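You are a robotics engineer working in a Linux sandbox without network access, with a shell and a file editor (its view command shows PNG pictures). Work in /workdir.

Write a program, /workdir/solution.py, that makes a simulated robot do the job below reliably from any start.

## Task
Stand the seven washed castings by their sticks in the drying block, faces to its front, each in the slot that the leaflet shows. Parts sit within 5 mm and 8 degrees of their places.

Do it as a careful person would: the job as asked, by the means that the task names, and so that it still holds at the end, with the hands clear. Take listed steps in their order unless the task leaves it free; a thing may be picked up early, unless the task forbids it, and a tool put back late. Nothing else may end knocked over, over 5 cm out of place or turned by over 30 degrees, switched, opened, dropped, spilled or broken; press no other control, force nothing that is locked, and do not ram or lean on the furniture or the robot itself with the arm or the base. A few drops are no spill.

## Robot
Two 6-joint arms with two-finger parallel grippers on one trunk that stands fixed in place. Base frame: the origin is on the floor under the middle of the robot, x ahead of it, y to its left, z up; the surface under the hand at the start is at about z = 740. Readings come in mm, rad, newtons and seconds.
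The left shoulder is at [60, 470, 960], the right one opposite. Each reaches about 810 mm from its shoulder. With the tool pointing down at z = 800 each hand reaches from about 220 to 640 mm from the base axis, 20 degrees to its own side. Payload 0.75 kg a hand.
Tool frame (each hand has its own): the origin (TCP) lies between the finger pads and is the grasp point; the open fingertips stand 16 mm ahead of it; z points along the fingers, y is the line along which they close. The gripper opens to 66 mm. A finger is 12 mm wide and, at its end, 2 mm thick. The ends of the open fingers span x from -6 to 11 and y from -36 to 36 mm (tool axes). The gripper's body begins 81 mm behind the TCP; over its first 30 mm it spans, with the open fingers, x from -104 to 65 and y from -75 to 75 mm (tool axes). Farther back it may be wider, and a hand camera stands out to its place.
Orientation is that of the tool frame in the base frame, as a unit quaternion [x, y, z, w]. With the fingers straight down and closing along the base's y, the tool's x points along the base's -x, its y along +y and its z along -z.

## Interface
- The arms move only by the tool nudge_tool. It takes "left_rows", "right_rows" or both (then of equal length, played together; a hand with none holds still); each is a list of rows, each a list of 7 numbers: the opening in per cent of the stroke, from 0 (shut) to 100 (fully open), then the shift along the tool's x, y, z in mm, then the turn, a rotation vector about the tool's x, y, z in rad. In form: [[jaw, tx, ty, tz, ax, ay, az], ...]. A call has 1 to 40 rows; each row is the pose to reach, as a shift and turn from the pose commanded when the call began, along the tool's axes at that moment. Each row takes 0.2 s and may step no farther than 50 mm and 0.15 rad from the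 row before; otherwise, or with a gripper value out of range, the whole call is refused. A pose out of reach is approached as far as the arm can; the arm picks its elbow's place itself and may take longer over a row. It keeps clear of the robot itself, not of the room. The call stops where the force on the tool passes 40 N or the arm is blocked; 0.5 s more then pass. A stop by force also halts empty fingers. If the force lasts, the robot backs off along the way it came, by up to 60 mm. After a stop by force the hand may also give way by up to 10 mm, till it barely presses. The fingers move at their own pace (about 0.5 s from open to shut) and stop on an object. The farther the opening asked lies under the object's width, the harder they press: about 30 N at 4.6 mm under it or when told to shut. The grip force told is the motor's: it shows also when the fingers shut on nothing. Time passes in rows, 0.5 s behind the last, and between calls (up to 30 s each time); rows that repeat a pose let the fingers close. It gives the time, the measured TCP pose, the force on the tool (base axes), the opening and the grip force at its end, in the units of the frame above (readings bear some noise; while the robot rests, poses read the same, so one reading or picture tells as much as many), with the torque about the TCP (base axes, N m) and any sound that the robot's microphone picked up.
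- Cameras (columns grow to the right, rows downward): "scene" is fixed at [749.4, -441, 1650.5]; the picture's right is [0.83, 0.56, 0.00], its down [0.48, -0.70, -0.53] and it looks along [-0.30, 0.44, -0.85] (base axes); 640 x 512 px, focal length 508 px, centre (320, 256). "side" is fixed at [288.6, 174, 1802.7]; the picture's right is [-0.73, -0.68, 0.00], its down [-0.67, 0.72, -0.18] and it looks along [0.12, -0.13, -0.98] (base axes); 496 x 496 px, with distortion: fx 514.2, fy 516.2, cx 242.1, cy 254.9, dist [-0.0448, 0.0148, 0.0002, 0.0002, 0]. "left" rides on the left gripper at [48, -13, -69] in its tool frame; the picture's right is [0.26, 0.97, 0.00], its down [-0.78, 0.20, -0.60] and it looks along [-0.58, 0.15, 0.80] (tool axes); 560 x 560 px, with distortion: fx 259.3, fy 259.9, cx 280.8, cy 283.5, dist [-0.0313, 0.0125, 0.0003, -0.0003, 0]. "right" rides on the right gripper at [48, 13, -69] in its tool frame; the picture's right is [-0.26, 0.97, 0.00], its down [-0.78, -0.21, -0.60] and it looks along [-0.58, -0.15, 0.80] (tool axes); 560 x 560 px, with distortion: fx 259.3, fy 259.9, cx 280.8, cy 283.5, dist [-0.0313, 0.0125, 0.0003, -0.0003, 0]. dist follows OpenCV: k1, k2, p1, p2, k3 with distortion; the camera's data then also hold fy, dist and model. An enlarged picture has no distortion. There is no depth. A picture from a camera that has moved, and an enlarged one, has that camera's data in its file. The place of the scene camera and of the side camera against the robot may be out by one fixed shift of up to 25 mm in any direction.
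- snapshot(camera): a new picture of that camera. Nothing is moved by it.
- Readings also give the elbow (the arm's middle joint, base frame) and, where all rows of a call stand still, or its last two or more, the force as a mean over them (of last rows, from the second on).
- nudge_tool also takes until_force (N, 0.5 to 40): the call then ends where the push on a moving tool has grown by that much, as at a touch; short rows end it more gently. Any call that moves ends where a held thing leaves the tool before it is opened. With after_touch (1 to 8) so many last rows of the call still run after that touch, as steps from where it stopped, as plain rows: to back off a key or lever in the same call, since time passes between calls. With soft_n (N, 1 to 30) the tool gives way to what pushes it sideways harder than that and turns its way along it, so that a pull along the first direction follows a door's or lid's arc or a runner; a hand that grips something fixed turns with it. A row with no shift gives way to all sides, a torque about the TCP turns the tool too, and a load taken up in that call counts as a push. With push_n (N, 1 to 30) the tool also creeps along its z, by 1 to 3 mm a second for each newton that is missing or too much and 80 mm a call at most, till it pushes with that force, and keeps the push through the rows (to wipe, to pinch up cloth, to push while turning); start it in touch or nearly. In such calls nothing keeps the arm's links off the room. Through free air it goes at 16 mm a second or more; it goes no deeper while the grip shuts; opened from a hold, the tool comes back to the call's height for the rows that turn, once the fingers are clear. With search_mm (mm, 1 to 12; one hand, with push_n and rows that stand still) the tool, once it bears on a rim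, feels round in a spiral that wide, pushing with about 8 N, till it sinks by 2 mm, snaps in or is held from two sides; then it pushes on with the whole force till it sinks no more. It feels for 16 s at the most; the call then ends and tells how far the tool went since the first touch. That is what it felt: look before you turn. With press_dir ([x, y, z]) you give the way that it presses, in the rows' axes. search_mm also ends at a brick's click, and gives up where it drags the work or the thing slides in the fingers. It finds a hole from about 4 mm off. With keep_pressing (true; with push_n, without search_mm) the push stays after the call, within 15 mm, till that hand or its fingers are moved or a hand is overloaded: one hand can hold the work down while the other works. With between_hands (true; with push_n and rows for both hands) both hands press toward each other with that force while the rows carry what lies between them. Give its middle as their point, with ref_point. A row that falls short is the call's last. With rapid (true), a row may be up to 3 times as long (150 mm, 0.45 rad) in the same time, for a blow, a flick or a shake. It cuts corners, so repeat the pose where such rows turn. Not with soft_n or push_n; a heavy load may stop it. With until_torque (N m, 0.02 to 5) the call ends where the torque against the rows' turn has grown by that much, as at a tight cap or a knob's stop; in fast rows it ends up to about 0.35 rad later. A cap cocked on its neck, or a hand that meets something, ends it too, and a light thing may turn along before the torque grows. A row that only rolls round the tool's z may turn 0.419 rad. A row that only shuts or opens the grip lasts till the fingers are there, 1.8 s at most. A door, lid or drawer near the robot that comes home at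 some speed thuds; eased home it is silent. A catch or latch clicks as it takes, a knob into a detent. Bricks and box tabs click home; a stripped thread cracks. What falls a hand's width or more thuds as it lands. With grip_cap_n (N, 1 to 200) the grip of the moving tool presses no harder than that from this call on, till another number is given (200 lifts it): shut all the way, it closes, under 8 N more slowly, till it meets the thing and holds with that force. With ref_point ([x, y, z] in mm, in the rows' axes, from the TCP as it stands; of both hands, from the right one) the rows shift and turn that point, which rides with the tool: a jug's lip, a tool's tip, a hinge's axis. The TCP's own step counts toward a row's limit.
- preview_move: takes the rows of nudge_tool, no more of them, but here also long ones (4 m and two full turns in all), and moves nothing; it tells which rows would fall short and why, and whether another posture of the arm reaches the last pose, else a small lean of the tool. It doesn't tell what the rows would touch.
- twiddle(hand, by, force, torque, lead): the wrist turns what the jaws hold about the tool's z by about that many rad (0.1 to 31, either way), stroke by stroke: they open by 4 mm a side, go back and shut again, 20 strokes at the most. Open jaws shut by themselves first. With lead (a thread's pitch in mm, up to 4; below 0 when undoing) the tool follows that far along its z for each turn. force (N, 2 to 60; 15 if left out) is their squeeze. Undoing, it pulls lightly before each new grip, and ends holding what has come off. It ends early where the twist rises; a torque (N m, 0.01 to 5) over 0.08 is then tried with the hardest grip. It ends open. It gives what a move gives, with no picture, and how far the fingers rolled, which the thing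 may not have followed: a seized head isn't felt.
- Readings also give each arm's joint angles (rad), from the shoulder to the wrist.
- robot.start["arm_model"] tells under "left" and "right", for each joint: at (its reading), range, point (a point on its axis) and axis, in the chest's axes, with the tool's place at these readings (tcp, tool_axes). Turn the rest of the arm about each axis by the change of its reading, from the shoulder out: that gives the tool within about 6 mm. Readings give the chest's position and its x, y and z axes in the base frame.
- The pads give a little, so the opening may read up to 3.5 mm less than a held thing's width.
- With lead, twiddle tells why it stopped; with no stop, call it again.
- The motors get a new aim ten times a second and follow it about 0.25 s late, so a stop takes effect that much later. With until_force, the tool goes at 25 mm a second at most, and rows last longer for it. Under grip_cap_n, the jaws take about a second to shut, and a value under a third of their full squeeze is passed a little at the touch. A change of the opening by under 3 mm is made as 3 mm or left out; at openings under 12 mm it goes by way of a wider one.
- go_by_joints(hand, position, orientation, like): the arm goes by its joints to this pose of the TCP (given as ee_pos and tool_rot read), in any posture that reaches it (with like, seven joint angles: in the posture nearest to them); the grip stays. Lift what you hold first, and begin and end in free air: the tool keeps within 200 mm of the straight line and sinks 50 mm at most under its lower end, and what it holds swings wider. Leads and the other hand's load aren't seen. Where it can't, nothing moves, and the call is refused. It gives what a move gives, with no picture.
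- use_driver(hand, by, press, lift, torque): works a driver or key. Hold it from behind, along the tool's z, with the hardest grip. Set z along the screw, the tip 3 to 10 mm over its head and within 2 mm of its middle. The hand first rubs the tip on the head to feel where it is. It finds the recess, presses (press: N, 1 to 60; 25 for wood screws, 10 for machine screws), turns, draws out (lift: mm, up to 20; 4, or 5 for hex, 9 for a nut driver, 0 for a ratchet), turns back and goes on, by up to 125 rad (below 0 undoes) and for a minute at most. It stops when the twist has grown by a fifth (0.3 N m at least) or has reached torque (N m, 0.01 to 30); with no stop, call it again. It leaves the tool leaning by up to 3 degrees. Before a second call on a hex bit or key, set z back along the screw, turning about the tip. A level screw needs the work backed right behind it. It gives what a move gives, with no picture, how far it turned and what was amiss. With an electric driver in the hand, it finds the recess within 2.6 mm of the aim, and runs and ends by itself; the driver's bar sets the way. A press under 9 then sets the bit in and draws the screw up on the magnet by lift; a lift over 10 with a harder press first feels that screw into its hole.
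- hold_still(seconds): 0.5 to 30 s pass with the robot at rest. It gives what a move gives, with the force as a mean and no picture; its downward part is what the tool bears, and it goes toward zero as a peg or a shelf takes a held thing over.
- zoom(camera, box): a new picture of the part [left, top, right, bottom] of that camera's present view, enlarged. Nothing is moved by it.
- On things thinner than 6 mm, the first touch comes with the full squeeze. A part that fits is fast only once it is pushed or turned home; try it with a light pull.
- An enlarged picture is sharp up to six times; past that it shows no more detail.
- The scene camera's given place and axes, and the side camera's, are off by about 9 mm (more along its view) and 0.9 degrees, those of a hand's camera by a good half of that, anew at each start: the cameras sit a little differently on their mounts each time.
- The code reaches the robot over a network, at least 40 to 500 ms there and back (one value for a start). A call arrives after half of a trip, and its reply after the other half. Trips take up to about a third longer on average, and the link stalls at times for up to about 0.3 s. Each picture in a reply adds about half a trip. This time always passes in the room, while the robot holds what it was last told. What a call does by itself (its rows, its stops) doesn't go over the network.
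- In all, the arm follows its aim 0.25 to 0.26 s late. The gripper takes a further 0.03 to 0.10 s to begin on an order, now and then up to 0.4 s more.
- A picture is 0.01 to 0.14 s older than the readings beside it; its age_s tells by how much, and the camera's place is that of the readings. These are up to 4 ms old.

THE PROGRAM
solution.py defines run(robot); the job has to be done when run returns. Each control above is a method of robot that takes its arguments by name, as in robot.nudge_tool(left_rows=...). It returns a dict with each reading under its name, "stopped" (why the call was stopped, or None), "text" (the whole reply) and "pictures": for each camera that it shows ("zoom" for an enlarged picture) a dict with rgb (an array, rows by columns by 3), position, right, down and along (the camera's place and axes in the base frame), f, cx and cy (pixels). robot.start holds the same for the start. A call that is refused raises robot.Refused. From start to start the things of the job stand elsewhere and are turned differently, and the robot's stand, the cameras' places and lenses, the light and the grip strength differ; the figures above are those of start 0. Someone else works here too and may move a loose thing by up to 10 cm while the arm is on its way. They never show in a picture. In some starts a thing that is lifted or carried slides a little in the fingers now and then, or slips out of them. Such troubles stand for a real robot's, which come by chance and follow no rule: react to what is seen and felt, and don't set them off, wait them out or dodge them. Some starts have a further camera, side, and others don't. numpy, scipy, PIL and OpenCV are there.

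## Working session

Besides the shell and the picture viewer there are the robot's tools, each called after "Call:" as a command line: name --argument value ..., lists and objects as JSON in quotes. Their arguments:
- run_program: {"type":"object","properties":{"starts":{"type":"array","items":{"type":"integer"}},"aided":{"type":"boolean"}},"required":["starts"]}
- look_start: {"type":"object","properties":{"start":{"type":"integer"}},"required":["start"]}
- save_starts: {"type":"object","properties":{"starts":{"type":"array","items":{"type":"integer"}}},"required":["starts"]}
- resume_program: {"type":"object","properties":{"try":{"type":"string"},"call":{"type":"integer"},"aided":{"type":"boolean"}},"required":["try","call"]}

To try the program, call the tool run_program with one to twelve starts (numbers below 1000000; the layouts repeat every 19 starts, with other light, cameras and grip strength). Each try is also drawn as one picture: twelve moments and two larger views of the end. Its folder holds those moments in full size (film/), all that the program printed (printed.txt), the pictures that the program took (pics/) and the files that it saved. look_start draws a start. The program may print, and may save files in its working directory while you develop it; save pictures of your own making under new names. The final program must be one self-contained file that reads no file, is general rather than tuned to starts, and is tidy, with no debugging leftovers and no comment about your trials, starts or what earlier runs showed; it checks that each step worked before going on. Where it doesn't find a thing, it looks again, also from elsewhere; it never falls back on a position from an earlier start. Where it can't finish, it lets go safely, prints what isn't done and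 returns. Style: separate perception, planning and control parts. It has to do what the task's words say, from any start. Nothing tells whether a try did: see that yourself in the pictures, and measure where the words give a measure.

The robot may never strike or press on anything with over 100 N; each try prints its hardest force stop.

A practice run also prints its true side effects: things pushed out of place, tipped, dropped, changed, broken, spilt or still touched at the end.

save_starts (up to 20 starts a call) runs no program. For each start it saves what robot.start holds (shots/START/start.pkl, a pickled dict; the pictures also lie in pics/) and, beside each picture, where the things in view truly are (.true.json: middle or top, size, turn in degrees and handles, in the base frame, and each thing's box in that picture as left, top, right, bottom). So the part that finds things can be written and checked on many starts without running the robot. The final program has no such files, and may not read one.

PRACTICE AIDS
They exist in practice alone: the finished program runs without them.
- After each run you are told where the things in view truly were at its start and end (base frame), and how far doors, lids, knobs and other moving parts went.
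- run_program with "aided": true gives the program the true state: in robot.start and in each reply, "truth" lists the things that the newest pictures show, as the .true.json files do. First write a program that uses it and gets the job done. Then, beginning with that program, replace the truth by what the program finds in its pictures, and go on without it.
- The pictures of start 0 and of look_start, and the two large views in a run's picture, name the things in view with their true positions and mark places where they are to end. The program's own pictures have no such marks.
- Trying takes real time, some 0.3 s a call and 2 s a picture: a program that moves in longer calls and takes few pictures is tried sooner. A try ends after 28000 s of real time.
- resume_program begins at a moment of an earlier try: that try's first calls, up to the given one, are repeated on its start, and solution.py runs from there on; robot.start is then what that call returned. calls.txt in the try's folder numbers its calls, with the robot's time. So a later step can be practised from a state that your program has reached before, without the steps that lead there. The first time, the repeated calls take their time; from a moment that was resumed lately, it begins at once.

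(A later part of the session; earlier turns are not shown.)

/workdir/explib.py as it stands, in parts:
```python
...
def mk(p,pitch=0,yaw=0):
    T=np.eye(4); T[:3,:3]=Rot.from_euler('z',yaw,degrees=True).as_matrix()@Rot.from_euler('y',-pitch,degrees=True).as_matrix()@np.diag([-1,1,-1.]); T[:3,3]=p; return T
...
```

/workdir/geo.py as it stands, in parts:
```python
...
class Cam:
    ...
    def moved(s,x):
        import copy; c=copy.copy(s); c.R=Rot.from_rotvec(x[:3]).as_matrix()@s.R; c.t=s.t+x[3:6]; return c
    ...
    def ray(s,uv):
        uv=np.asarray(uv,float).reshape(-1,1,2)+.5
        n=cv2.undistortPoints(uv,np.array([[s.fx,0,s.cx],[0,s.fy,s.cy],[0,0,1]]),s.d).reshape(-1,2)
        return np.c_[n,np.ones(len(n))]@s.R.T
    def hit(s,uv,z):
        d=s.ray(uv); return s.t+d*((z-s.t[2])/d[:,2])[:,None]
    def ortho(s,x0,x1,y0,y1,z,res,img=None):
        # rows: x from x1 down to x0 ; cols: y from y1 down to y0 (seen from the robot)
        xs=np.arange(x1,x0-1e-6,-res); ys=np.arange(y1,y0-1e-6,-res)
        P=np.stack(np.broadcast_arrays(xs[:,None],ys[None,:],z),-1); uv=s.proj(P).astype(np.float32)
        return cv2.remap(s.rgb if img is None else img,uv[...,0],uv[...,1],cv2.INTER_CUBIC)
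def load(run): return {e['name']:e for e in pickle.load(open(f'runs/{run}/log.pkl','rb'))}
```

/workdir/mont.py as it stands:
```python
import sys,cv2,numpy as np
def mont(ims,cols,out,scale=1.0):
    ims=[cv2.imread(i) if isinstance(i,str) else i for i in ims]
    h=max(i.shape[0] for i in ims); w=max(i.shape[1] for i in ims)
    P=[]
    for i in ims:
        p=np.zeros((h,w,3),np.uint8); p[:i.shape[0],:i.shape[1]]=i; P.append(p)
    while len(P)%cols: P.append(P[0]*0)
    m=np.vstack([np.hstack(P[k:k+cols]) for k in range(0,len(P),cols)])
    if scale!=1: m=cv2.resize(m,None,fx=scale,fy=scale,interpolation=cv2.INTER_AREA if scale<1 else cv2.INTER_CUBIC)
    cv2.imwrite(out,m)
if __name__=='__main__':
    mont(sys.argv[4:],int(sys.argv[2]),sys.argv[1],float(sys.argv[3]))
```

View /workdir/v/a.png

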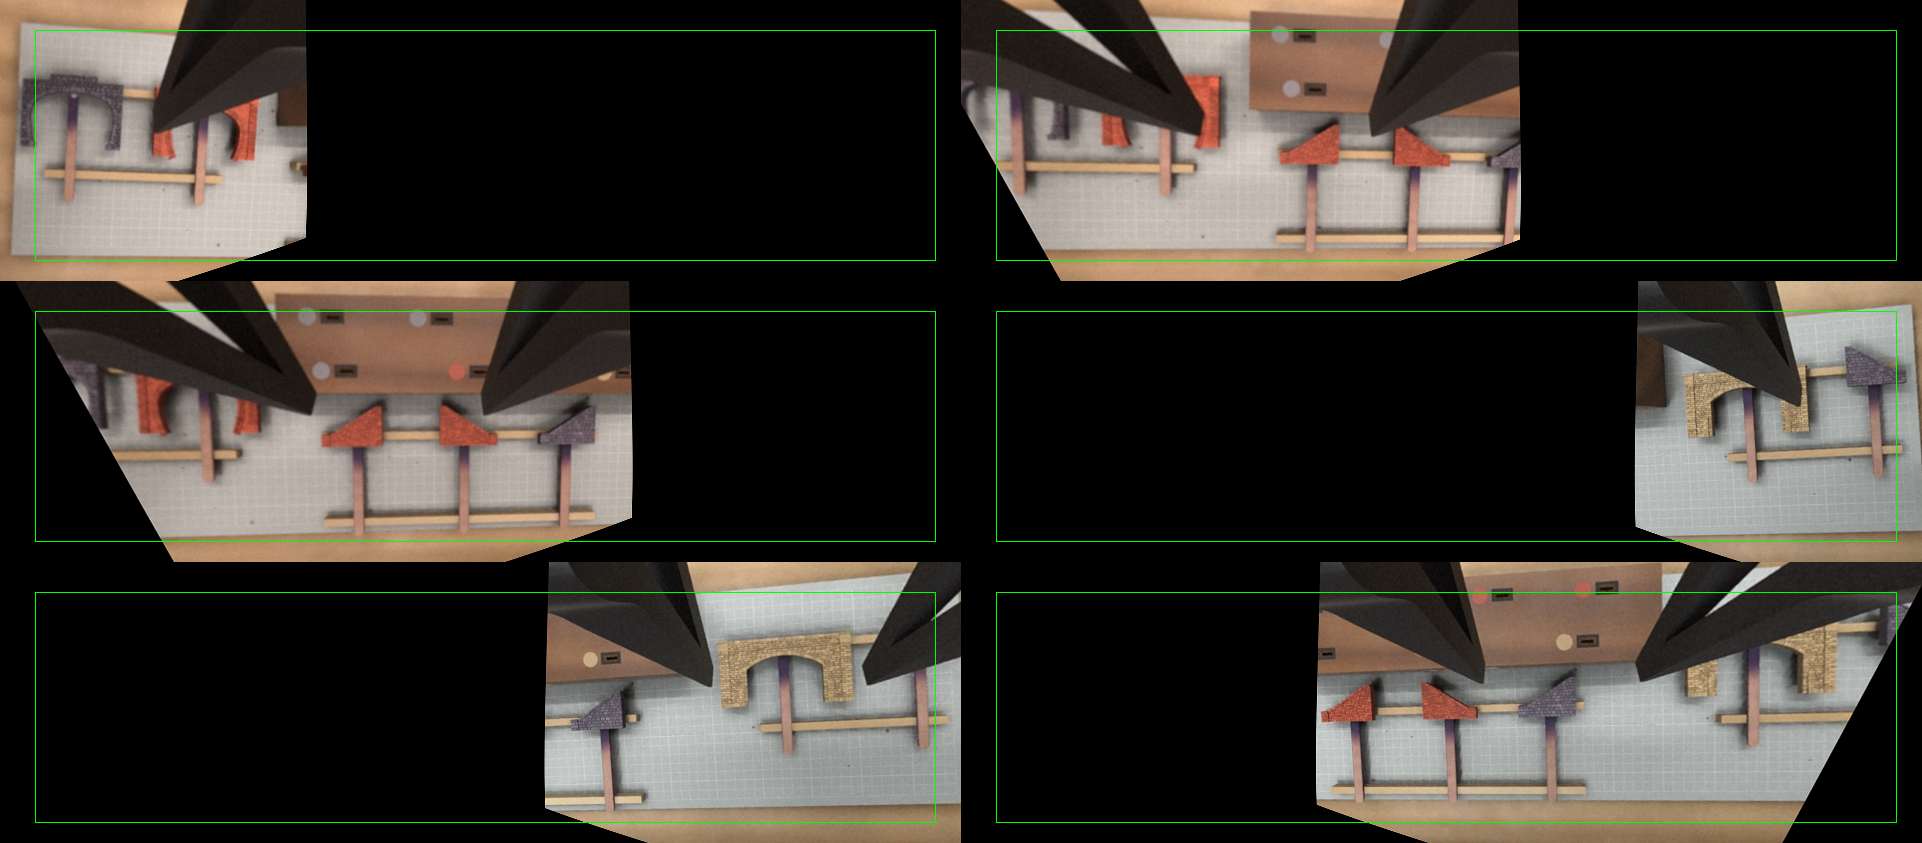

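```bash
cd /workdir; cat > grid.py <<'E'
from geo import *
def ridges(c,sig=1.2):
    g=np.log(c.rgb.astype(np.float32).mean(2)+8)
    f=lambda o:ndi.gaussian_filter(g,sig,order=o)
    gx,gy,xx,xy,yy=f((0,1)),f((1,0)),f((0,2)),f((1,1)),f((2,0))
    d=np.hypot((xx-yy)/2,xy); lam=(xx+yy)/2-d; l2=(xx+yy)/2+d
    a=0.5*np.arctan2(-2*ndi.gaussian_filter(xy,2),ndi.gaussian_filter(yy-xx,2)); nx,ny=np.cos(a),np.sin(a)
    t=-(gx*nx+gy*ny)/np.minimum(lam,-1e-9)
    s=ndi.gaussian_filter(c.rgb.astype(np.float32),(2,2,0)); sat=(s.max(2)-s.min(2))/(s.max(2)+1)
    ok=(sat<0.16)&(s.mean(2)>80); ok=ndi.binary_erosion(ok,iterations=3)
    m=ok&(np.abs(t)<0.6)&(-lam*sig*sig>0.006)&(np.abs(l2)<-0.5*lam)
    v,u=np.nonzero(m)
    return np.c_[u+t[m]*nx[m],v+t[m]*ny[m]],np.c_[-ny[m],nx[m]],-lam[m]*sig*sig
def solve(c,org,z,sig=1.2,verbose=True):
    uv,tg,w=ridges(c,sig)
    P=c.hit(uv,z); k=(np.abs(P[:,0]-org[0])<130)&(np.linalg.norm(P-c.t,axis=1)<420); uv,tg,w=uv[k],tg[k],w[k]
    a=c.ray(uv); n=np.cross(a,c.ray(uv+tg)); n/=np.linalg.norm(n,axis=1)[:,None]
    ax=np.argmin(np.abs(n[:,:2]),1)
    r=least_squares(lambda x:(n@Rot.from_rotvec(x).as_matrix().T)[np.arange(len(n)),ax],np.zeros(3),loss='cauchy',f_scale=0.04).x
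    c1=c.moved(np.r_[r,0,0,0]); P=c1.hit(uv,z); q=(P-c1.t)[np.arange(len(n)),1-ax]
    ss=np.arange(0.85,1.15,0.001); S=[[np.sum(np.exp(2j*np.pi*q[ax==1-i]*s/10)) for i in (0,1)] for s in ss]
    k=np.argmax(np.abs(S).sum(1)); s=ss[k]; ph=np.angle(S[k])/2/np.pi*10
    x=np.r_[r,0,0,(c.t[2]-z)*(s-1)]
    for i in (0,1): x[3+i]=(org[i]-ph[i]-c.t[i]+5)%10-5
    def res(x):
        P=c.moved(x).hit(uv,z)-np.r_[org,0]; q=P[np.arange(len(n)),1-ax]; return (q+5)%10-5
    for fs in (1.5,.6,.25): x=least_squares(res,x,loss='cauchy',f_scale=fs,x_scale=[.01]*3+[1]*3).x
    e=res(x); P=c.moved(x).hit(uv,z)-np.r_[org,0]; q=np.round(P[np.arange(len(n)),1-ax]/10).astype(int); g=np.abs(e)<.5
    bold=[[np.median(w[g&(ax==1-i)&(q%5==k)]) for k in range(5)] for i in (0,1)]
    b=np.argmax(bold,1)
    if verbose: print(len(uv),'inl',g.mean().round(2),'mad',np.median(np.abs(e)).round(2),'rot',np.degrees(x[:3]).round(2),'t',x[3:].round(1),'bold',b,(np.max(bold,1)/np.median(bold,1)).round(2))
    return x,b
if __name__=='__main__':
    L=load('004_start11')
    for n in L:
        if n[0] in 'LR' and n not in('Lb4','Lb5'):
            print(n,end=' '); solve(Cam(L[n]['pic']),np.array([375.,-5]),751,1.6 if 'z' in n or n in('Lb1','Lb3') else 1.2)
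E
python grid.py
```

```text
L0 6470 inl 0.65 mad 0.33 rot [-4.68  1.6   2.97] t [  0.1 -28.3   1.9] bold [1 2] [1.49 1.44]
Lz0 17559 inl 0.55 mad 0.39 rot [-4.65  1.65  2.96] t [-19.7  -8.4   1.8] bold [4 4] [1.58 1.58]
L1 7156 inl 0.63 mad 0.35 rot [-4.02  2.55  2.48] t [-8.8 -7.   4.3] bold [0 4] [1.51 1.5 ]
Lz1 23322 inl 0.55 mad 0.39 rot [-4.03  2.59  2.5 ] t [-18.5  -6.9   4.4] bold [4 4] [1.65 1.55]
L2 6664 inl 0.59 mad 0.39 rot [-3.5   3.47  1.54] t [-5.7  6.2  5.7] bold [0 0] [1.5  1.41]
Lz2 16495 inl 0.58 mad 0.36 rot [-3.37  3.33  1.51] t [-6.3 -4.3  5.6] bold [0 4] [1.66 1.56]
L3 6682 inl 0.3 mad 0.97 rot [-4.24  1.13  0.11] t [-21.8 -17.5  19.5] bold [4 1] [1.49 1.26]
Lz3 14353 inl 0.57 mad 0.36 rot [-2.98  3.48 -0.13] t [-15.1  -9.2   5.8] bold [4 3] [1.61 1.6 ]
Lb0 4530 inl 0.13 mad 2.23 rot [18.54  8.81  5.09] t [ 5.7 -0.1 -4.5] bold [4 4] [1.47 1.23]
Lb1 8287 inl 0.11 mad 2.37 rot [74.5   9.62 17.43] t [-2.5  3.1 15.5] bold [4 4] [1.32 1.  ]
Lb2 5636 inl 0.33 mad 1.04 rot [-5.89 12.04  2.87] t [-10.2 -14.5  -6.1] bold [2 2] [1.57 1.72]
Lb3 4605 inl 0.11 mad 2.34 rot [66.02 11.76 17.7 ] t [ 4.   3.5 11. ] bold [0 3] [1.09 1.04]
R0 8720 inl 0.6 mad 0.35 rot [ 4.94 -0.07 -3.62] t [-10.   12.9   8.6] bold [1 1] [1.52 1.44]
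Rz0 20348 inl 0.36 mad 0.97 rot [ 4.04  0.63 -3.55] t [-6.6  6.6 10. ] bold [1 0] [1.6  1.63]
R1 10164 inl 0.58 mad 0.39 rot [ 4.83  1.32 -3.35] t [-18.1  12.6  11. ] bold [0 1] [1.64 1.58]
Rz1 26563 inl 0.53 mad 0.43 rot [ 4.8   1.22 -3.34] t [-18.5   2.8  11.1] bold [0 0] [1.63 1.56]
R2 8406 inl 0.57 mad 0.4 rot [ 4.44  2.69 -1.92] t [-16.5  -0.6  14. ] bold [0 0] [1.56 1.51]
Rz2 17432 inl 0.51 mad 0.47 rot [ 4.5   2.89 -1.94] t [-15.5  -0.9  14. ] bold [0 0] [1.59 1.58]
```

```bash
cd /workdir; python - <<'E'
from grid import *
from mont import mont
L=load('004_start11')
c=Cam(L['Rz1']['pic']); x,b=solve(c,np.array([375.,-5]),751,1.6); c=c.moved(x)
o=c.ortho(250,480,-400,-150,751,0.25)[...,::-1].copy()
for X in range(255,480,10): cv2.line(o,(0,int((480-X)*4)),(30,int((480-X)*4)),(0,0,255),1)
for Y in range(-395,-150,10): cv2.line(o,(int((-150-Y)*4),880),(int((-150-Y)*4),920),(0,0,255),1)
cv2.imwrite('v/a.png',o)
uv,tg,w=ridges(c,1.6); P=c.hit(uv,751); D=c.hit(uv+tg,751)-P; ax=np.abs(D[:,0])>np.abs(D[:,1])
from scipy.signal import find_peaks
for i,m in ((0,~ax),(1,ax)):
    h,e=np.histogram(P[m,i],np.arange(-450,520,0.1)); h=ndi.gaussian_filter1d(h*1.,3); k,_=find_peaks(h,height=h.max()*.15,distance=50)
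    print(e[k].round(1)); print(np.diff(e[k]).round(1))
E
```

```text
26563 inl 0.53 mad 0.43 rot [ 4.8   1.22 -3.34] t [-18.5   2.8  11.1] bold [0 0] [1.63 1.56]
[247.5 254.9 265.  275.1 284.7 294.9 305.  315.1 324.7 334.9 345.1 355.1
 364.5 374.8 435.4 445.  455.  465.  471.8]
[ 7.4 10.1 10.1  9.6 10.2 10.1 10.1  9.6 10.2 10.2 10.   9.4 10.3 60.6
  9.6 10.  10.   6.8]
[-394.7 -385.1 -374.6 -365.  -355.4 -344.8 -335.1 -325.5 -314.9 -305.2
 -294.8 -284.9 -275.3 -264.8 -255.1 -245.4 -234.9 -225.3 -214.7 -205.
 -195.4 -184.8 -175.1 -165.4 -154.9 -145.2 -134.7 -125.1 -115.4]
[ 9.6 10.5  9.6  9.6 10.6  9.7  9.6 10.6  9.7 10.4  9.9  9.6 10.5  9.7
  9.7 10.5  9.6 10.6  9.7  9.6 10.6  9.7  9.7 10.5  9.7 10.5  9.6  9.7]
```

View /workdir/v/a.png

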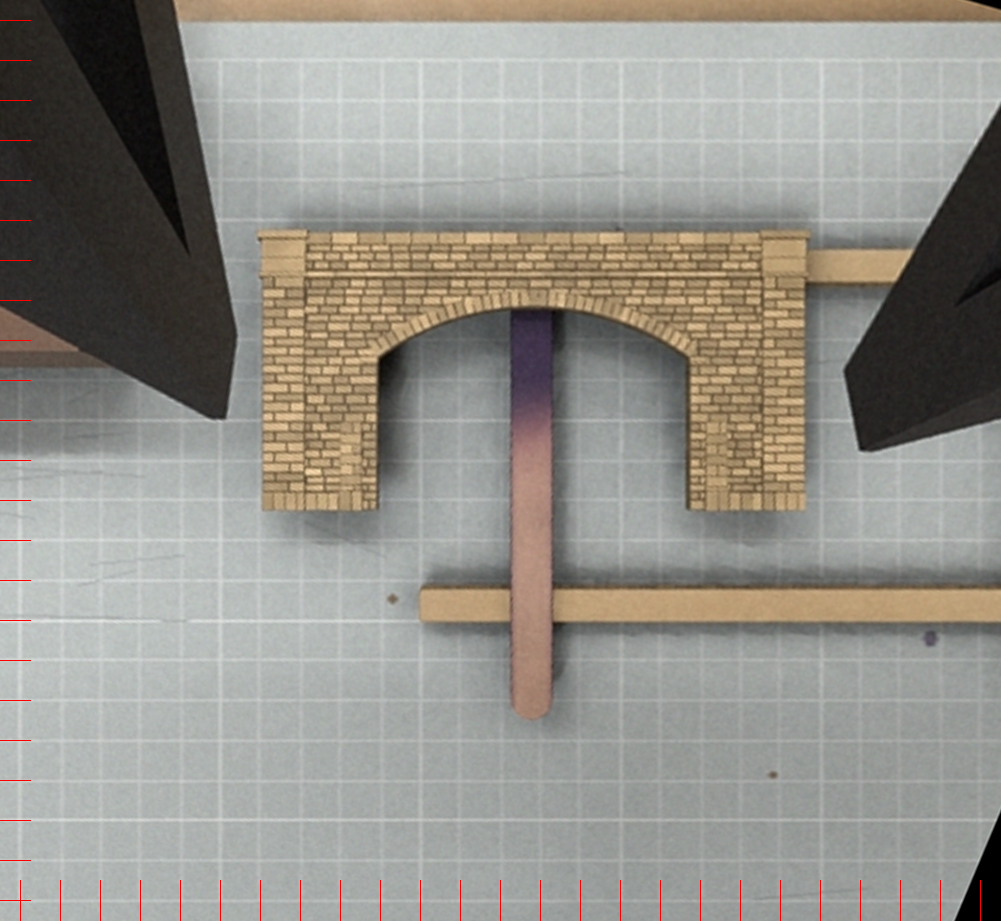

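```bash
cd /workdir; cat > poses11.py <<'E'
from grid import *
L=load('004_start11'); org=np.array([390.,-5]); C={}
for n in 'L0 Lz0 L1 Lz1 L2 Lz2 Lz3 R0 R1 Rz1 R2 Rz2'.split():
    c=Cam(L[n]['pic']); x,b=solve(c,org,751,1.6 if 'z' in n else 1.2,False)
    for i in (0,1): x[3+i]=(x[3+i]-10*b[i]+25)%50-25
    print(n,np.degrees(x[:3]).round(2),x[3:].round(1)); C[n]=c.moved(x)
pickle.dump(C,open('v/C11.pkl','wb'))
E
python poses11.py; cat > ov.py <<'E'
from geo import *
def view(c,x0,x1,y0,y1,z,res=0.2,org=(0,0),step=10):
    o=c.ortho(x0+org[0],x1+org[0],y0+org[1],y1+org[1],z,res)[...,::-1].copy(); q=o.copy()
    for X in range(int(np.ceil(x0/step))*step,int(x1)+1,step):
        r=int(round((x1-X)/res)); cv2.line(q,(0,r),(9999,r),(0,255,0),1); cv2.putText(o,str(X),(0,r),0,.4,(255,0,0),1);cv2.putText(q,str(X),(0,r),0,.4,(255,0,0),1)
    for Y in range(int(np.ceil(y0/step))*step,int(y1)+1,step):
        r=int(round((y1-Y)/res)); cv2.line(q,(r,0),(r,9999),(0,255,0),1); cv2.putText(o,str(Y),(r,12),0,.4,(255,0,0),1);cv2.putText(q,str(Y),(r,12),0,.4,(255,0,0),1)
    return cv2.addWeighted(o,.65,q,.35,0)
E
python - <<'E'
from ov import *
from mont import mont
C=pickle.load(open('v/C11.pkl','rb'))
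# part frames: origin at bbox tip, centre y
mont([view(C['Lz0'],-5,128,-66,66,767,org=(379-60.5,390)),view(C['Lz1'],-5,128,-66,66,767,org=(376-57.5,260)),view(C['Rz1'],-5,128,-66,66,767,org=(376-57.5,-282)),
view(C['Lz2'],2,135,-66,66,767,org=(327-64.5,123)),view(C['Lz3'],2,135,-66,66,767,org=(327-64.5,12)),view(C['Rz2'],2,135,-66,66,767,org=(327-64.5,-87))],3,'v/a.png')
E
```

```text
L0 [-4.68  1.6   2.97] [5.1 1.7 1.9]
Lz0 [-4.65  1.65  2.96] [5.3 1.6 1.8]
L1 [-4.02  2.55  2.48] [6.2 3.  4.3]
Lz1 [-4.03  2.59  2.5 ] [6.5 3.1 4.4]
L2 [-3.5   3.47  1.54] [9.3 6.2 5.7]
Lz2 [-3.37  3.33  1.51] [8.7 5.7 5.6]
Lz3 [-2.98  3.48 -0.13] [ 9.9 10.8  5.8]
R0 [ 4.94 -0.07 -3.62] [-5.   2.9  8.6]
R1 [ 4.83  1.32 -3.35] [-3.1  2.6 11. ]
Rz1 [ 4.76  1.25 -3.32] [-3.3  3.  11.5]
R2 [ 4.44  2.69 -1.92] [-1.4 -0.6 14. ]
Rz2 [ 4.5   2.88 -1.94] [-0.5 -0.9 14. ]
```

View /workdir/v/a.png

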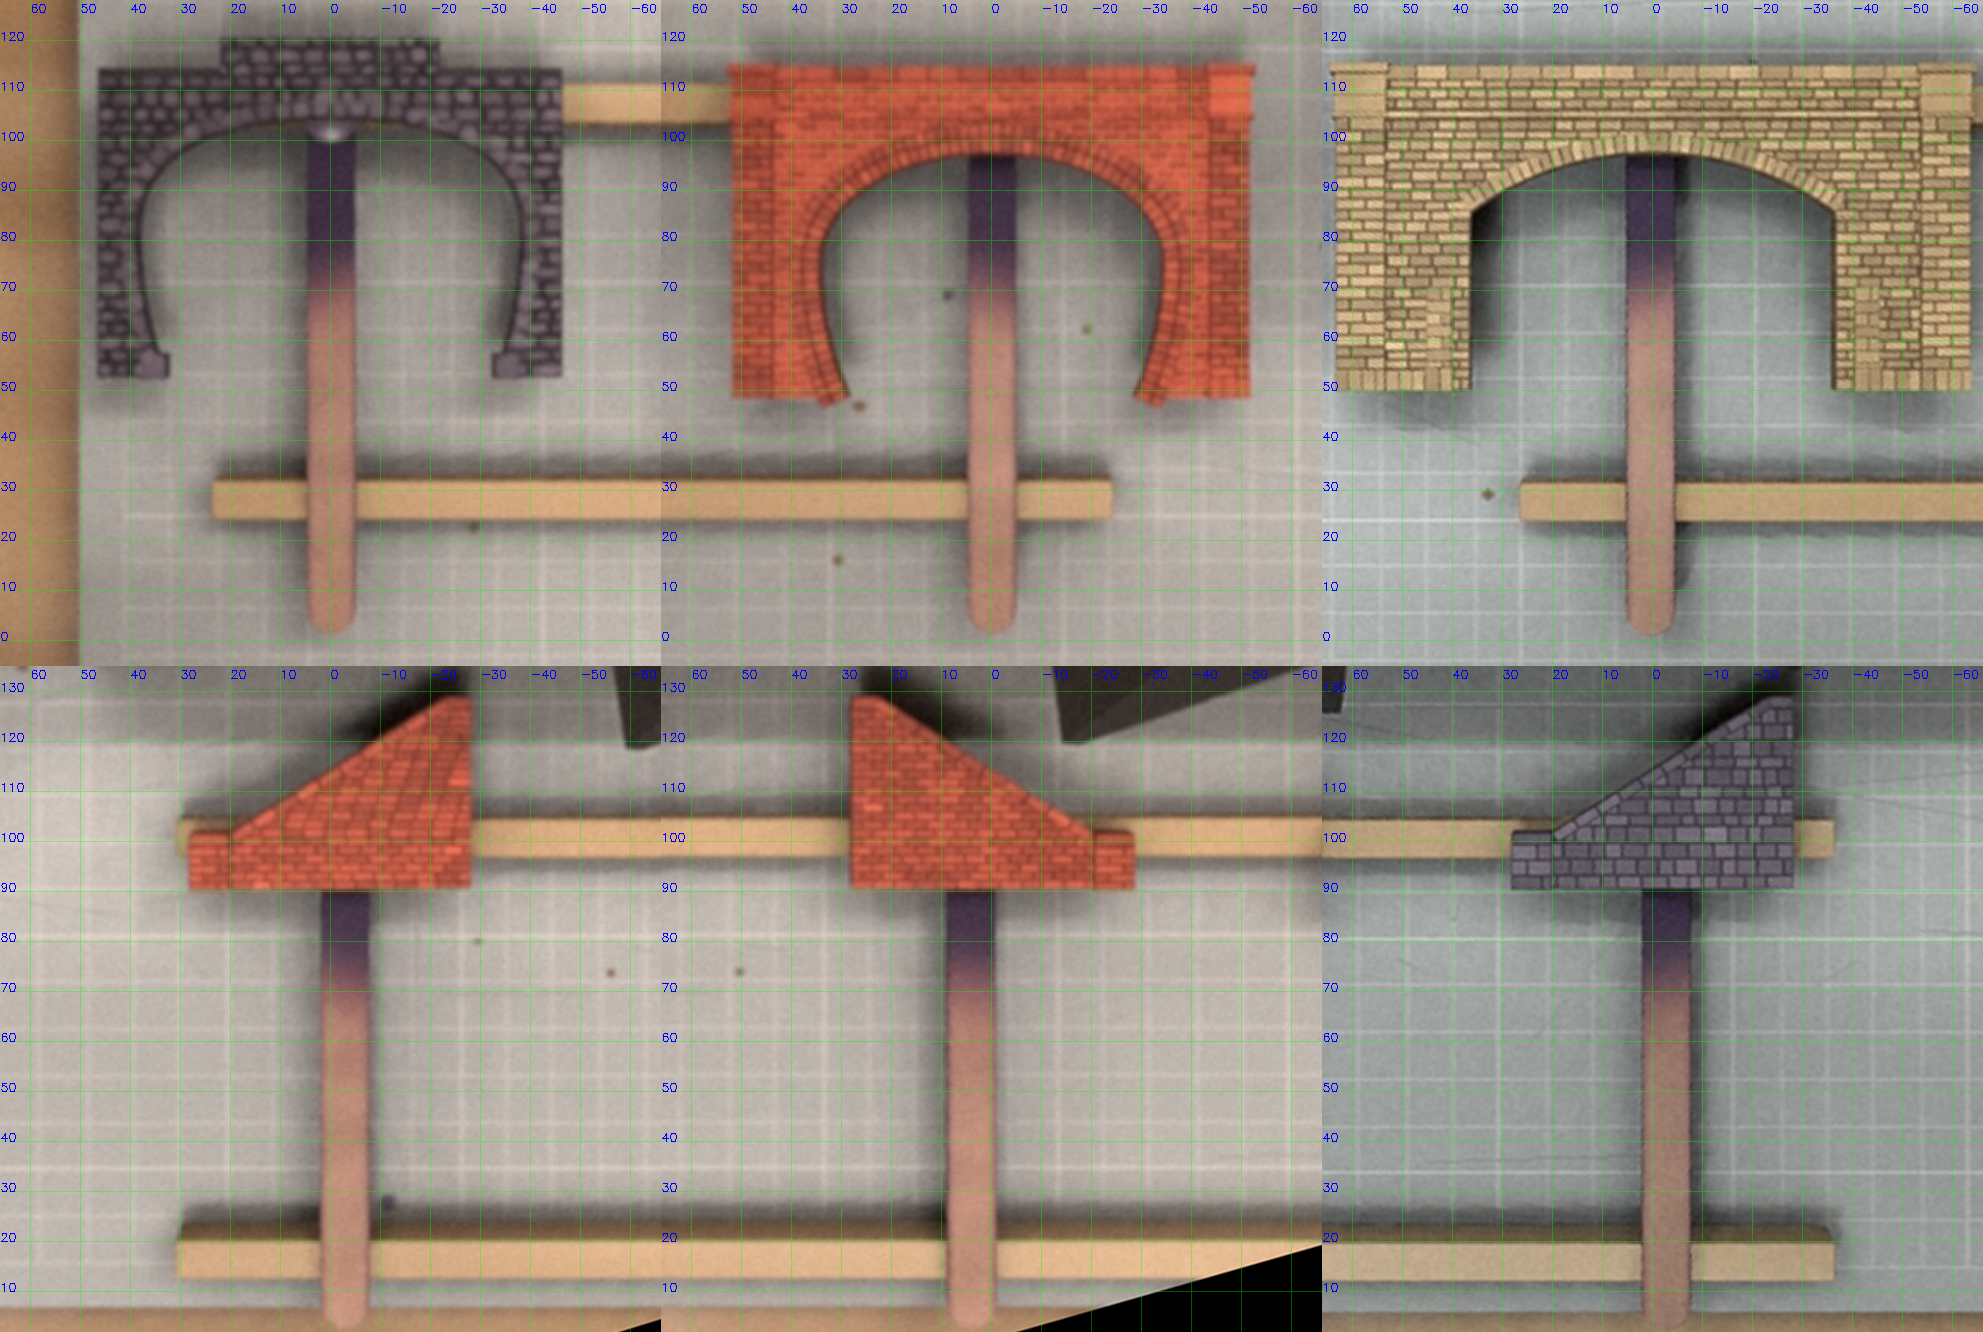

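```bash
cd /workdir; python - <<'E'
from ov import *
from mont import mont
C=pickle.load(open('v/C11.pkl','rb'))
o=(443,-5)
mont([view(C['Lz2'],-45,45,90,190,791,0.16,org=o),view(C['Lz3'],-45,45,90,190,791,0.16,org=o),view(C['Lz3'],-45,45,-10,90,791,0.16,org=o),
view(C['Rz2'],-45,45,-90,10,791,0.16,org=o),view(C['Rz2'],-45,45,-190,-90,791,0.16,org=o),view(C['R2'],-45,45,-190,-90,791,0.16,org=o)],3,'v/a.png')
E
```

```text
(no output)
```

View /workdir/v/a.png

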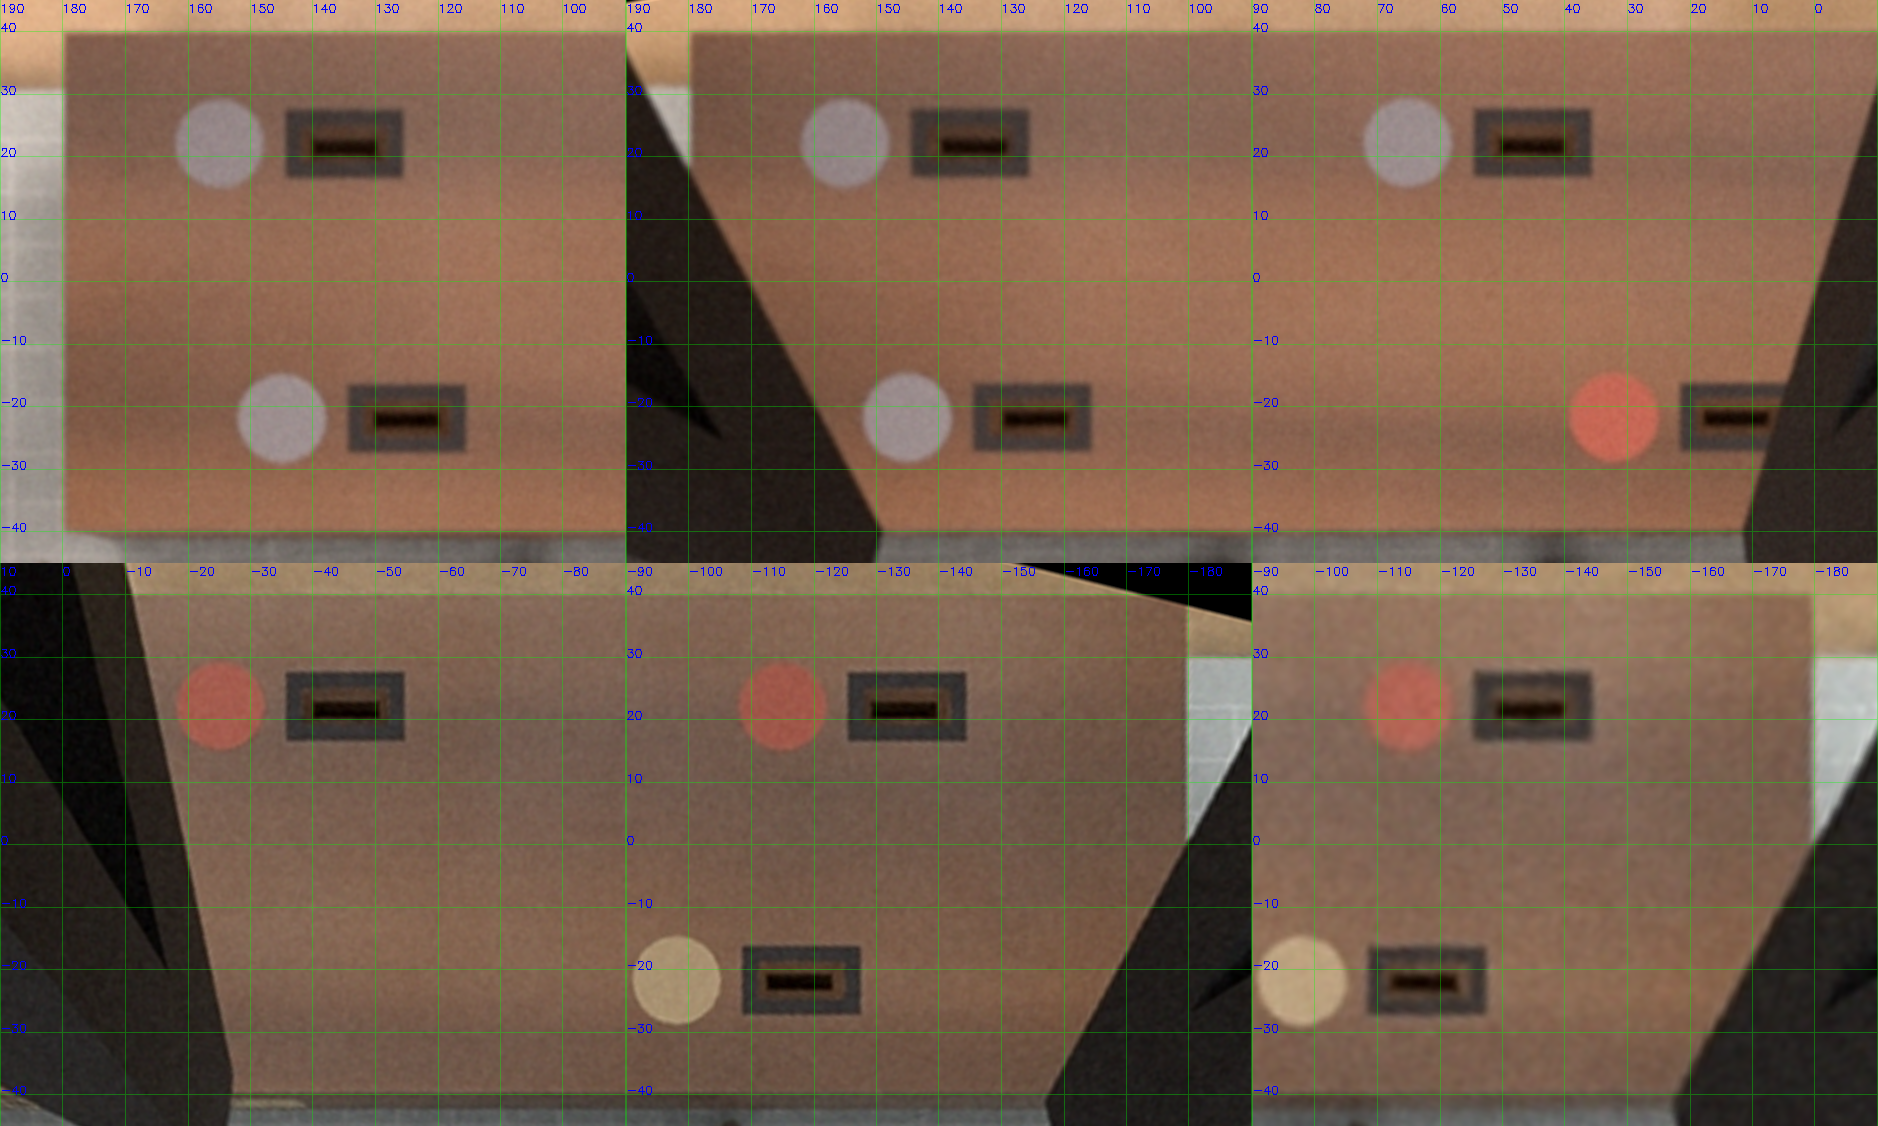

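```bash
cd /workdir
cat > kin.py <<'E'
import numpy as np
from scipy.spatial.transform import Rotation as Rot
J=[0,1,3,4,5,6]
class Chain:
    def __init__(s,start,h):
        m=start['arm_model'][h]; s.at=np.array(m['at'])[J]; s.rng=np.array(m['range'])[J]
        o=np.array([0,0,960.]); s.p=np.array(m['point'])[J]+o; s.a=np.array(m['axis'])[J]; s.a/=np.linalg.norm(s.a,axis=1)[:,None]
        s.T=np.eye(4); u,_,v=np.linalg.svd(np.array(m['tool_axes']).T); s.T[:3,:3]=u@v; s.T[:3,3]=np.array(m['tcp'])+o
    def fk(s,q,jac=False):
        T=np.eye(4); P=[];A=[]
        for p,a,d in zip(s.p,s.a,q-s.at):
            P.append(T[:3,:3]@p+T[:3,3]); A.append(T[:3,:3]@a)
            E=np.eye(4); E[:3,:3]=Rot.from_rotvec(a*d).as_matrix(); E[:3,3]=p-E[:3,:3]@p; T=T@E
        T=T@s.T
        if not jac: return T
        A=np.array(A); return T,np.vstack([np.cross(A,T[:3,3]-np.array(P)).T,A.T]),np.array(P)
    def ik(s,T,q):
        q=np.array(q,float)
        for _ in range(50):
            F,Jm,_=s.fk(q,True); e=np.r_[T[:3,3]-F[:3,3],Rot.from_matrix(T[:3,:3]@F[:3,:3].T).as_rotvec()]
            d=np.linalg.solve(Jm,e); q+=d*min(1,.3/max(np.abs(d).max(),1e-9))
            if np.abs(d).max()<1e-7: break
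        return q
def pose(r,h):
    T=np.eye(4); T[:3,:3]=Rot.from_quat(r[h+'_tool_rot']).as_matrix(); T[:3,3]=r[h+'_ee_pos']; return T
def qs(r,h): return np.array(r[h+'_joint angles'])[J]
E
python - <<'E'
from kin import *
from geo import *
np.set_printoptions(suppress=True,linewidth=200)
st=pickle.load(open('shots/11/start.pkl','rb')); L=load('004_start11'); C=pickle.load(open('v/C11.pkl','rb'))
for n,e in L.items():
    h=e['cam']
    if h=='scene': continue
    ch=Chain(st,h); q=qs(e['r'],h); F=ch.fk(q); M=pose(e['r'],h); c=Cam(e['pic'])
    print(n,q,(F[:3,3]-M[:3,3]).round(2),np.degrees(Rot.from_matrix(F[:3,:3]@M[:3,:3].T).as_rotvec()).round(2),((c.t-M[:3,3])@M[:3,:3]).round(1),e['r']['chest position'],end=' ')
    if n in C:
        X=np.eye(4);X[:3,:3]=c.R;X[:3,3]=c.t; Y=np.eye(4);Y[:3,:3]=C[n].R;Y[:3,3]=C[n].t
        print('dq',np.degrees(ch.ik(Y@np.linalg.inv(X)@F,q)-q).round(2),end='')
    print()
ch=Chain(st,'left'); T,Jm,P=ch.fk(np.zeros(6),True); print(T.round(3),P.round(2),Jm[3:].T.round(3))
ch=Chain(st,'right'); T,Jm,P=ch.fk(np.zeros(6),True); print(T.round(3),P.round(2),Jm[3:].T.round(3))
for n in ('L0','R0'):
    e=L[n]; c=Cam(e['pic']); M=pose(e['r'],e['cam']); print((M[:3,:3].T@c.R).T.round(4))
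E
```

```text
L0 [0.187 0.361 1.667 0.082 1.524 0.164] [-0.23 -0.42  0.07] [-0.07 -0.   -0.07] [ 48.2 -12.2 -69.5] [0.1, 0.0, 960.0] dq [-2.08  0.93 -0.98  4.82  1.   -1.24]
Lz0 [0.187 0.361 1.667 0.082 1.524 0.164] [-0.23 -0.42  0.07] [-0.07 -0.   -0.07] [ 48.2 -12.2 -69.5] [0.1, 0.0, 960.0] dq [-2.05  1.   -1.05  4.81  1.06 -1.2 ]
L1 [0.457 0.489 1.466 0.187 1.573 0.419] [-0.19 -0.31 -0.34] [-0.08  0.06  0.07] [ 47.5 -12.3 -68.9] [0.1, 0.0, 960.0] dq [-2.04  0.62 -0.77  4.53  1.04 -1.15]
Lz1 [0.457 0.489 1.466 0.187 1.573 0.419] [-0.19 -0.31 -0.34] [-0.08  0.06  0.07] [ 47.5 -12.3 -68.9] [0.1, 0.0, 960.0] dq [-2.07  0.66 -0.84  4.55  1.1  -1.16]
L2 [0.674 0.745 1.014 0.264 1.717 0.67 ] [-0.01 -0.47 -0.01] [-0.02 -0.05  0.02] [ 48.2 -12.3 -69.1] [0.1, 0.0, 960.0] dq [-2.18  0.74 -1.1   4.5   1.39 -1.18]
Lz2 [0.674 0.745 1.014 0.264 1.717 0.67 ] [-0.01 -0.47 -0.01] [-0.02 -0.05  0.02] [ 48.3 -12.4 -69.2] [0.1, 0.0, 960.0] dq [-2.06  0.69 -1.03  4.35  1.3  -1.07]
L3 [0.768 1.105 0.326 0.323 2.005 0.866] [ 0.11  0.06 -0.34] [0.03 0.01 0.07] [ 48.2 -12.3 -69.1] [0.1, 0.0, 960.0] 
Lz3 [0.768 1.105 0.326 0.323 2.005 0.866] [ 0.11  0.06 -0.34] [0.03 0.01 0.07] [ 48.2 -12.3 -69.1] [0.1, 0.0, 960.0] dq [-2.14  1.41 -2.59  4.43  2.14 -0.95]
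Lb0 [ 0.927  0.457  1.545 -0.339  0.983  1.091] [-0.01 -0.14  0.19] [ 0.02 -0.01 -0.02] [ 48.1 -11.9 -69.3] [0.1, 0.0, 960.0] 
Lb1 [ 0.927  0.457  1.545 -0.339  0.983  1.091] [-0.01 -0.14  0.19] [ 0.02 -0.01 -0.02] [ 48.1 -11.8 -69.2] [0.1, 0.0, 960.0] 
Lb2 [ 0.721  0.62   1.314 -0.009  1.203  0.723] [0.09 0.44 0.09] [0.08 0.01 0.08] [ 47.5 -12.3 -69.2] [0.1, 0.0, 960.0] 
Lb3 [ 0.721  0.62   1.314 -0.009  1.203  0.723] [0.09 0.44 0.09] [0.08 0.01 0.08] [ 47.4 -12.6 -68.8] [0.1, 0.0, 960.0] 
Lb4 [ 1.031  0.414  2.089 -1.728  0.911  2.447] [ 0.02  0.44 -0.27] [0.01 0.03 0.13] [ 48.  -11.9 -69.6] [0.1, 0.0, 960.0] 
Lb5 [ 0.99   0.489  2.063 -1.806  0.899  2.503] [-0.31 -0.17 -0.06] [ 0.02  0.03 -0.09] [ 48.4 -12.  -69.2] [0.1, 0.0, 960.0] 
R0 [0.141 0.351 1.703 0.073 1.513 0.115] [ 0.55  0.33 -0.16] [-0.   -0.07  0.07] [ 46.6  13.4 -68.9] [0.1, 0.0, 960.0] dq [-1.46 -1.92  1.55  5.36 -0.29 -0.38]
Rz0 [0.141 0.351 1.703 0.073 1.513 0.115] [ 0.55  0.33 -0.16] [-0.   -0.07  0.07] [ 46.4  13.4 -68.9] [0.1, 0.0, 960.0] 
R1 [0.417 0.461 1.518 0.183 1.562 0.375] [ 0.35 -0.21 -0.29] [ 0.    0.03 -0.09] [ 47.   13.7 -69.2] [0.1, 0.0, 960.0] dq [-1.19 -1.66  1.35  5.41 -0.38 -0.06]
Rz1 [0.417 0.461 1.518 0.183 1.562 0.375] [ 0.35 -0.21 -0.29] [ 0.    0.03 -0.09] [ 46.9  13.7 -69.2] [0.1, 0.0, 960.0] dq [-1.11 -1.73  1.32  5.35 -0.35  0.04]
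R2 [0.726 0.885 0.749 0.3   1.827 0.756] [ 0.44 -0.42 -0.19] [ 0.04 -0.01 -0.08] [ 47.2  13.5 -69.3] [0.1, 0.0, 960.0] dq [-1.02 -2.13  2.56  5.18 -1.42  0.08]
Rz2 [0.726 0.885 0.749 0.3   1.827 0.756] [ 0.44 -0.42 -0.19] [ 0.04 -0.01 -0.08] [ 47.1  13.6 -69.3] [0.1, 0.0, 960.0] dq [-1.14 -1.9   2.2   5.34 -1.16  0.06]
[[   1.       0.001   -0.001  119.463]
 [  -0.001    1.       0.     470.018]
 [   0.001   -0.       1.    1759.598]
 [   0.       0.       0.       1.   ]] [[  60.    470.    912.  ]
 [  60.    470.    960.  ]
 [ 119.6   470.03 1259.96]
 [ 119.6   470.05 1459.96]
 [ 119.55  469.97 1559.88]
 [ 119.49  469.99 1664.59]] [[ 0.  0. -1.]
 [ 0.  1.  0.]
 [ 0.  1.  0.]
 [ 0. -0. -1.]
 [ 0.  1. -0.]
 [-0. -0. -1.]]
[[   1.      -0.001   -0.001  119.358]
 [   0.001    1.      -0.    -470.014]
 [   0.001    0.       1.    1759.815]
 [   0.       0.       0.       1.   ]] [[  60.   -470.    911.9 ]
 [  60.   -470.    960.  ]
 [ 119.56 -469.99 1259.98]
 [ 119.61 -469.99 1460.04]
 [ 119.52 -470.04 1560.  ]
 [ 119.47 -469.98 1664.81]] [[ 0.  0.  1.]
 [-0.  1.  0.]
 [-0.  1.  0.]
 [ 0.  0.  1.]
 [ 0.  1.  0.]
 [-0. -0.  1.]]
[[ 0.2558  0.9667  0.0018]
 [-0.7756  0.2064 -0.5965]
 [-0.5771  0.1512  0.8026]]
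[[-0.2548  0.967   0.0026]
 [-0.7771 -0.2032 -0.5956]
 [-0.5754 -0.1538  0.8033]]
```

```bash
cd /workdir
cat explib.py - > solution.py <<'E'
def run(robot):
    x=X(robot); rng=np.random.default_rng(0); rec=[]
    x.go('right',mk([330,-330,1000]))
    def go(T,**k):
        r=x.go('left',T,**k); rec.append((T.copy(),{a:b for a,b in r.items() if a!='text'}))
    p=np.array([460,100,870.])
    go(mk(p+[0,0,60],65)); go(mk(p,65)); go(mk(p,65),hold=5); go(mk(p,65),hold=10)
    for ax in range(3):
        for s in [1]*6+[-1]*10+[1]*4:
            p=p+np.eye(3)[ax]*s*1.5; go(mk(p,65))
    for k in range(30):
        go(mk(p+rng.normal(0,4,3),65+rng.normal(0,1),rng.normal(0,1)),step=2)
    p=np.array([330,200,830.])
    go(mk(p+[0,0,100],0)); go(mk(p,-25))
    for k in range(30):
        go(mk(p+rng.normal(0,4,3),-25+rng.normal(0,1),rng.normal(0,1)),step=2)
    pickle.dump(rec,open('rec.pkl','wb'))
E
```

```text
(no output)
```

Call:
run_program --starts '[11]'

```text
start 11: the program ran to its end; ended at 156 s after 127 calls; force stops 0; side effects: none; picture: runs/005_start11/film.png
truly, at the start (base frame, mm): drying block middle [443.0, -5.0, 771.0], turned -90.0 degrees; washed stone portal middle [379.0, 390.0, 764.0], turned -90.0 degrees; washed brick portal middle [376.0, 260.0, 764.0], turned -90.0 degrees; washed bridge face middle [376.0, -282.0, 764.0], turned -90.0 degrees; washed left-hand stone wall middle [327.0, -87.0, 764.0], turned -90.0 degrees; washed right-hand stone wall middle [383.0, -413.0, 764.0], turned -90.0 degrees; washed left-hand brick wall middle [327.0, 123.0, 764.0], turned -90.0 degrees; washed right-hand brick wall middle [327.0, 12.0, 764.0], turned -90.0 degrees; long work board middle [375.0, -5.0, 750.0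], turned -90.0 degrees; drying leaflet middle [687.0, 24.0, 873.0], turned -81.0 degrees; red lead middle [571.0, 624.0, 742.0]; yellow lead middle [619.0, 607.0, 742.0]
truly, at the end (base frame, mm): drying block middle [443.0, -5.0, 771.0], turned -90.0 degrees; washed stone portal middle [379.0, 390.0, 764.0], turned -90.0 degrees; washed brick portal middle [376.0, 260.0, 764.0], turned -90.0 degrees; washed bridge face middle [376.0, -282.0, 764.0], turned -90.0 degrees; washed left-hand stone wall middle [327.0, -87.0, 764.0], turned -90.0 degrees; washed right-hand stone wall middle [383.0, -413.0, 764.0], turned -90.0 degrees; washed left-hand brick wall middle [327.0, 123.0, 764.0], turned -90.0 degrees; washed right-hand brick wall middle [327.0, 12.0, 764.0], turned -90.0 degrees; long work board middle [375.0, -5.0, 750.0], turned -90.0 degrees; drying leaflet middle [687.0, 24.0, 873.0], turned -81.0 degrees
[0.5 0.2 0. ] F [2.8, -1.3, -0.8] open 66.0 None []
left t 121.9 cmd [322.2 194.8 834.3] err [ 0.7  2.7 -7.5] [ 0.8  0.5 -0.1] F [3.7, -3.6, -1.9] open 66.0 None []
left t 124.1 cmd [336.6 194.9 827.7] err [0.1 0.2 2.7] [-0.  -0.7 -0.1] F [-4.8, 2.8, 0.2] open 66.0 None []
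left t 125.9 cmd [327.3 197.5 823.6] err [ 1.7  1.7 -4.6] [0.5 0.4 0. ] F [3.1, -2.6, -1.0] open 66.0 None []
left t 126.9 cmd [328.1 200.7 824.8] err [-0.2  0.4 -5.4] [ 0.7 -0.2 -0.4] F [1.2, -0.5, -1.5] open 66.0 None []
left t 128.5 cmd [330.5 209.2 826.9] err [-0.6 -0.  -7.4] [0.8 0.5 0.1] F [4.9, -2.6, -1.6] open 66.0 None []
left t 130.1 cmd [332.3 200.  827.8] err [-1.1  2.1 -3. ] [ 0.2 -0.3 -0.5] F [-3.2, 2.4, 0.1] open 66.0 None []
left t 131.7 cmd [329.7 191.9 827.4] err [0.9 1.3 0.6] [0.1 0.  0.4] F [-3.2, 2.3, 0.9] open 66.0 None []
left t 133.7 cmd [335.4 204.  829.4] err [ 0.2 -1.2 -0.1] [-0.1 -0.5  0.2] F [-1.3, 0.3, -0.5] open 66.0 None []
left t 135.7 cmd [327.2 194.1 834.8] err [-0.   2.4 -9.1] [0.7 0.7 0.1] F [5.6, -3.0, -1.6] open 66.0 None []
left t 137.3 cmd [325.3 192.9 826.1] err [0.6 0.9 1.3] [-0.  -0.8  0.1] F [-2.9, 3.4, 0.7] open 66.0 None []
left t 139.3 cmd [335.2 198.6 833.4] err [-1.7  0.3 -8.1] [ 0.6  0.9 -0.5] F [4.4, -4.0, -2.1] open 66.0 None []
left t 140.9 cmd [330.8 198.5 840.2] err [ 1.2  1.1 -9.3] [0.8 0.4 0.6] F [3.7, -2.4, -1.7] open 66.0 None []
left t 142.3 cmd [330.8 199.8 834.3] err [ 0.7 -0.1 -3.5] [ 0.7  0.1 -0.6] F [4.2, -3.3, -1.4] open 66.0 None []
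left t 143.5 cmd [333.4 197.3 830.7] err [-0.1  0.4 -0.2] [ 0.2 -0.1 -0.4] F [0.3, -0.8, 0.5] open 66.0 None []
left t 144.9 cmd [327.2 198.2 825.7] err [ 1.7  0.2 -1.1] [ 0.3 -0.1  0.3] F [2.9, -1.9, 0.3] open 66.0 None []
left t 146.3 cmd [333.1 197.6 829.3] err [-0.7  0.3  2.2] [ 0.1 -0.5 -0.1] F [-3.9, 3.4, 0.8] open 66.0 None []
left t 148.1 cmd [341.  204.2 826.9] err [-0.2 -0.3  2.1] [-0.1 -0.3  0.2] F [-4.8, 2.6, -0.9] open 66.0 None []
left t 149.9 cmd [329.9 200.1 827. ] err [ 1.8  2.4 -5.6] [ 0.8  0.1 -0.1] F [4.8, -2.7, -1.1] open 66.0 None []
left t 150.9 cmd [331.8 198.5 829.1] err [-0.8  2.8 -4.8] [0.5 0.7 0.6] F [-3.2, 2.2, -0.1] open 66.0 None []
left t 152.1 cmd [330.5 195.7 826. ] err [ 1.7  0.7 -2.8] [ 0.4  0.  -0.4] F [2.5, -2.5, -0.7] open 66.0 None []
left t 153.7 cmd [325.3 194.3 832.6] err [ 0.2  2.5 -8.4] [0.9 0.8 0.3] F [3.5, -3.4, -1.9] open 66.0 None []
left t 155.5 cmd [332.2 198.8 831.2] err [-0.4  1.2 -0.4] [ 0.6 -0.5 -0.4] F [-3.4, 2.4, 0.7] open 66.0 None []
```

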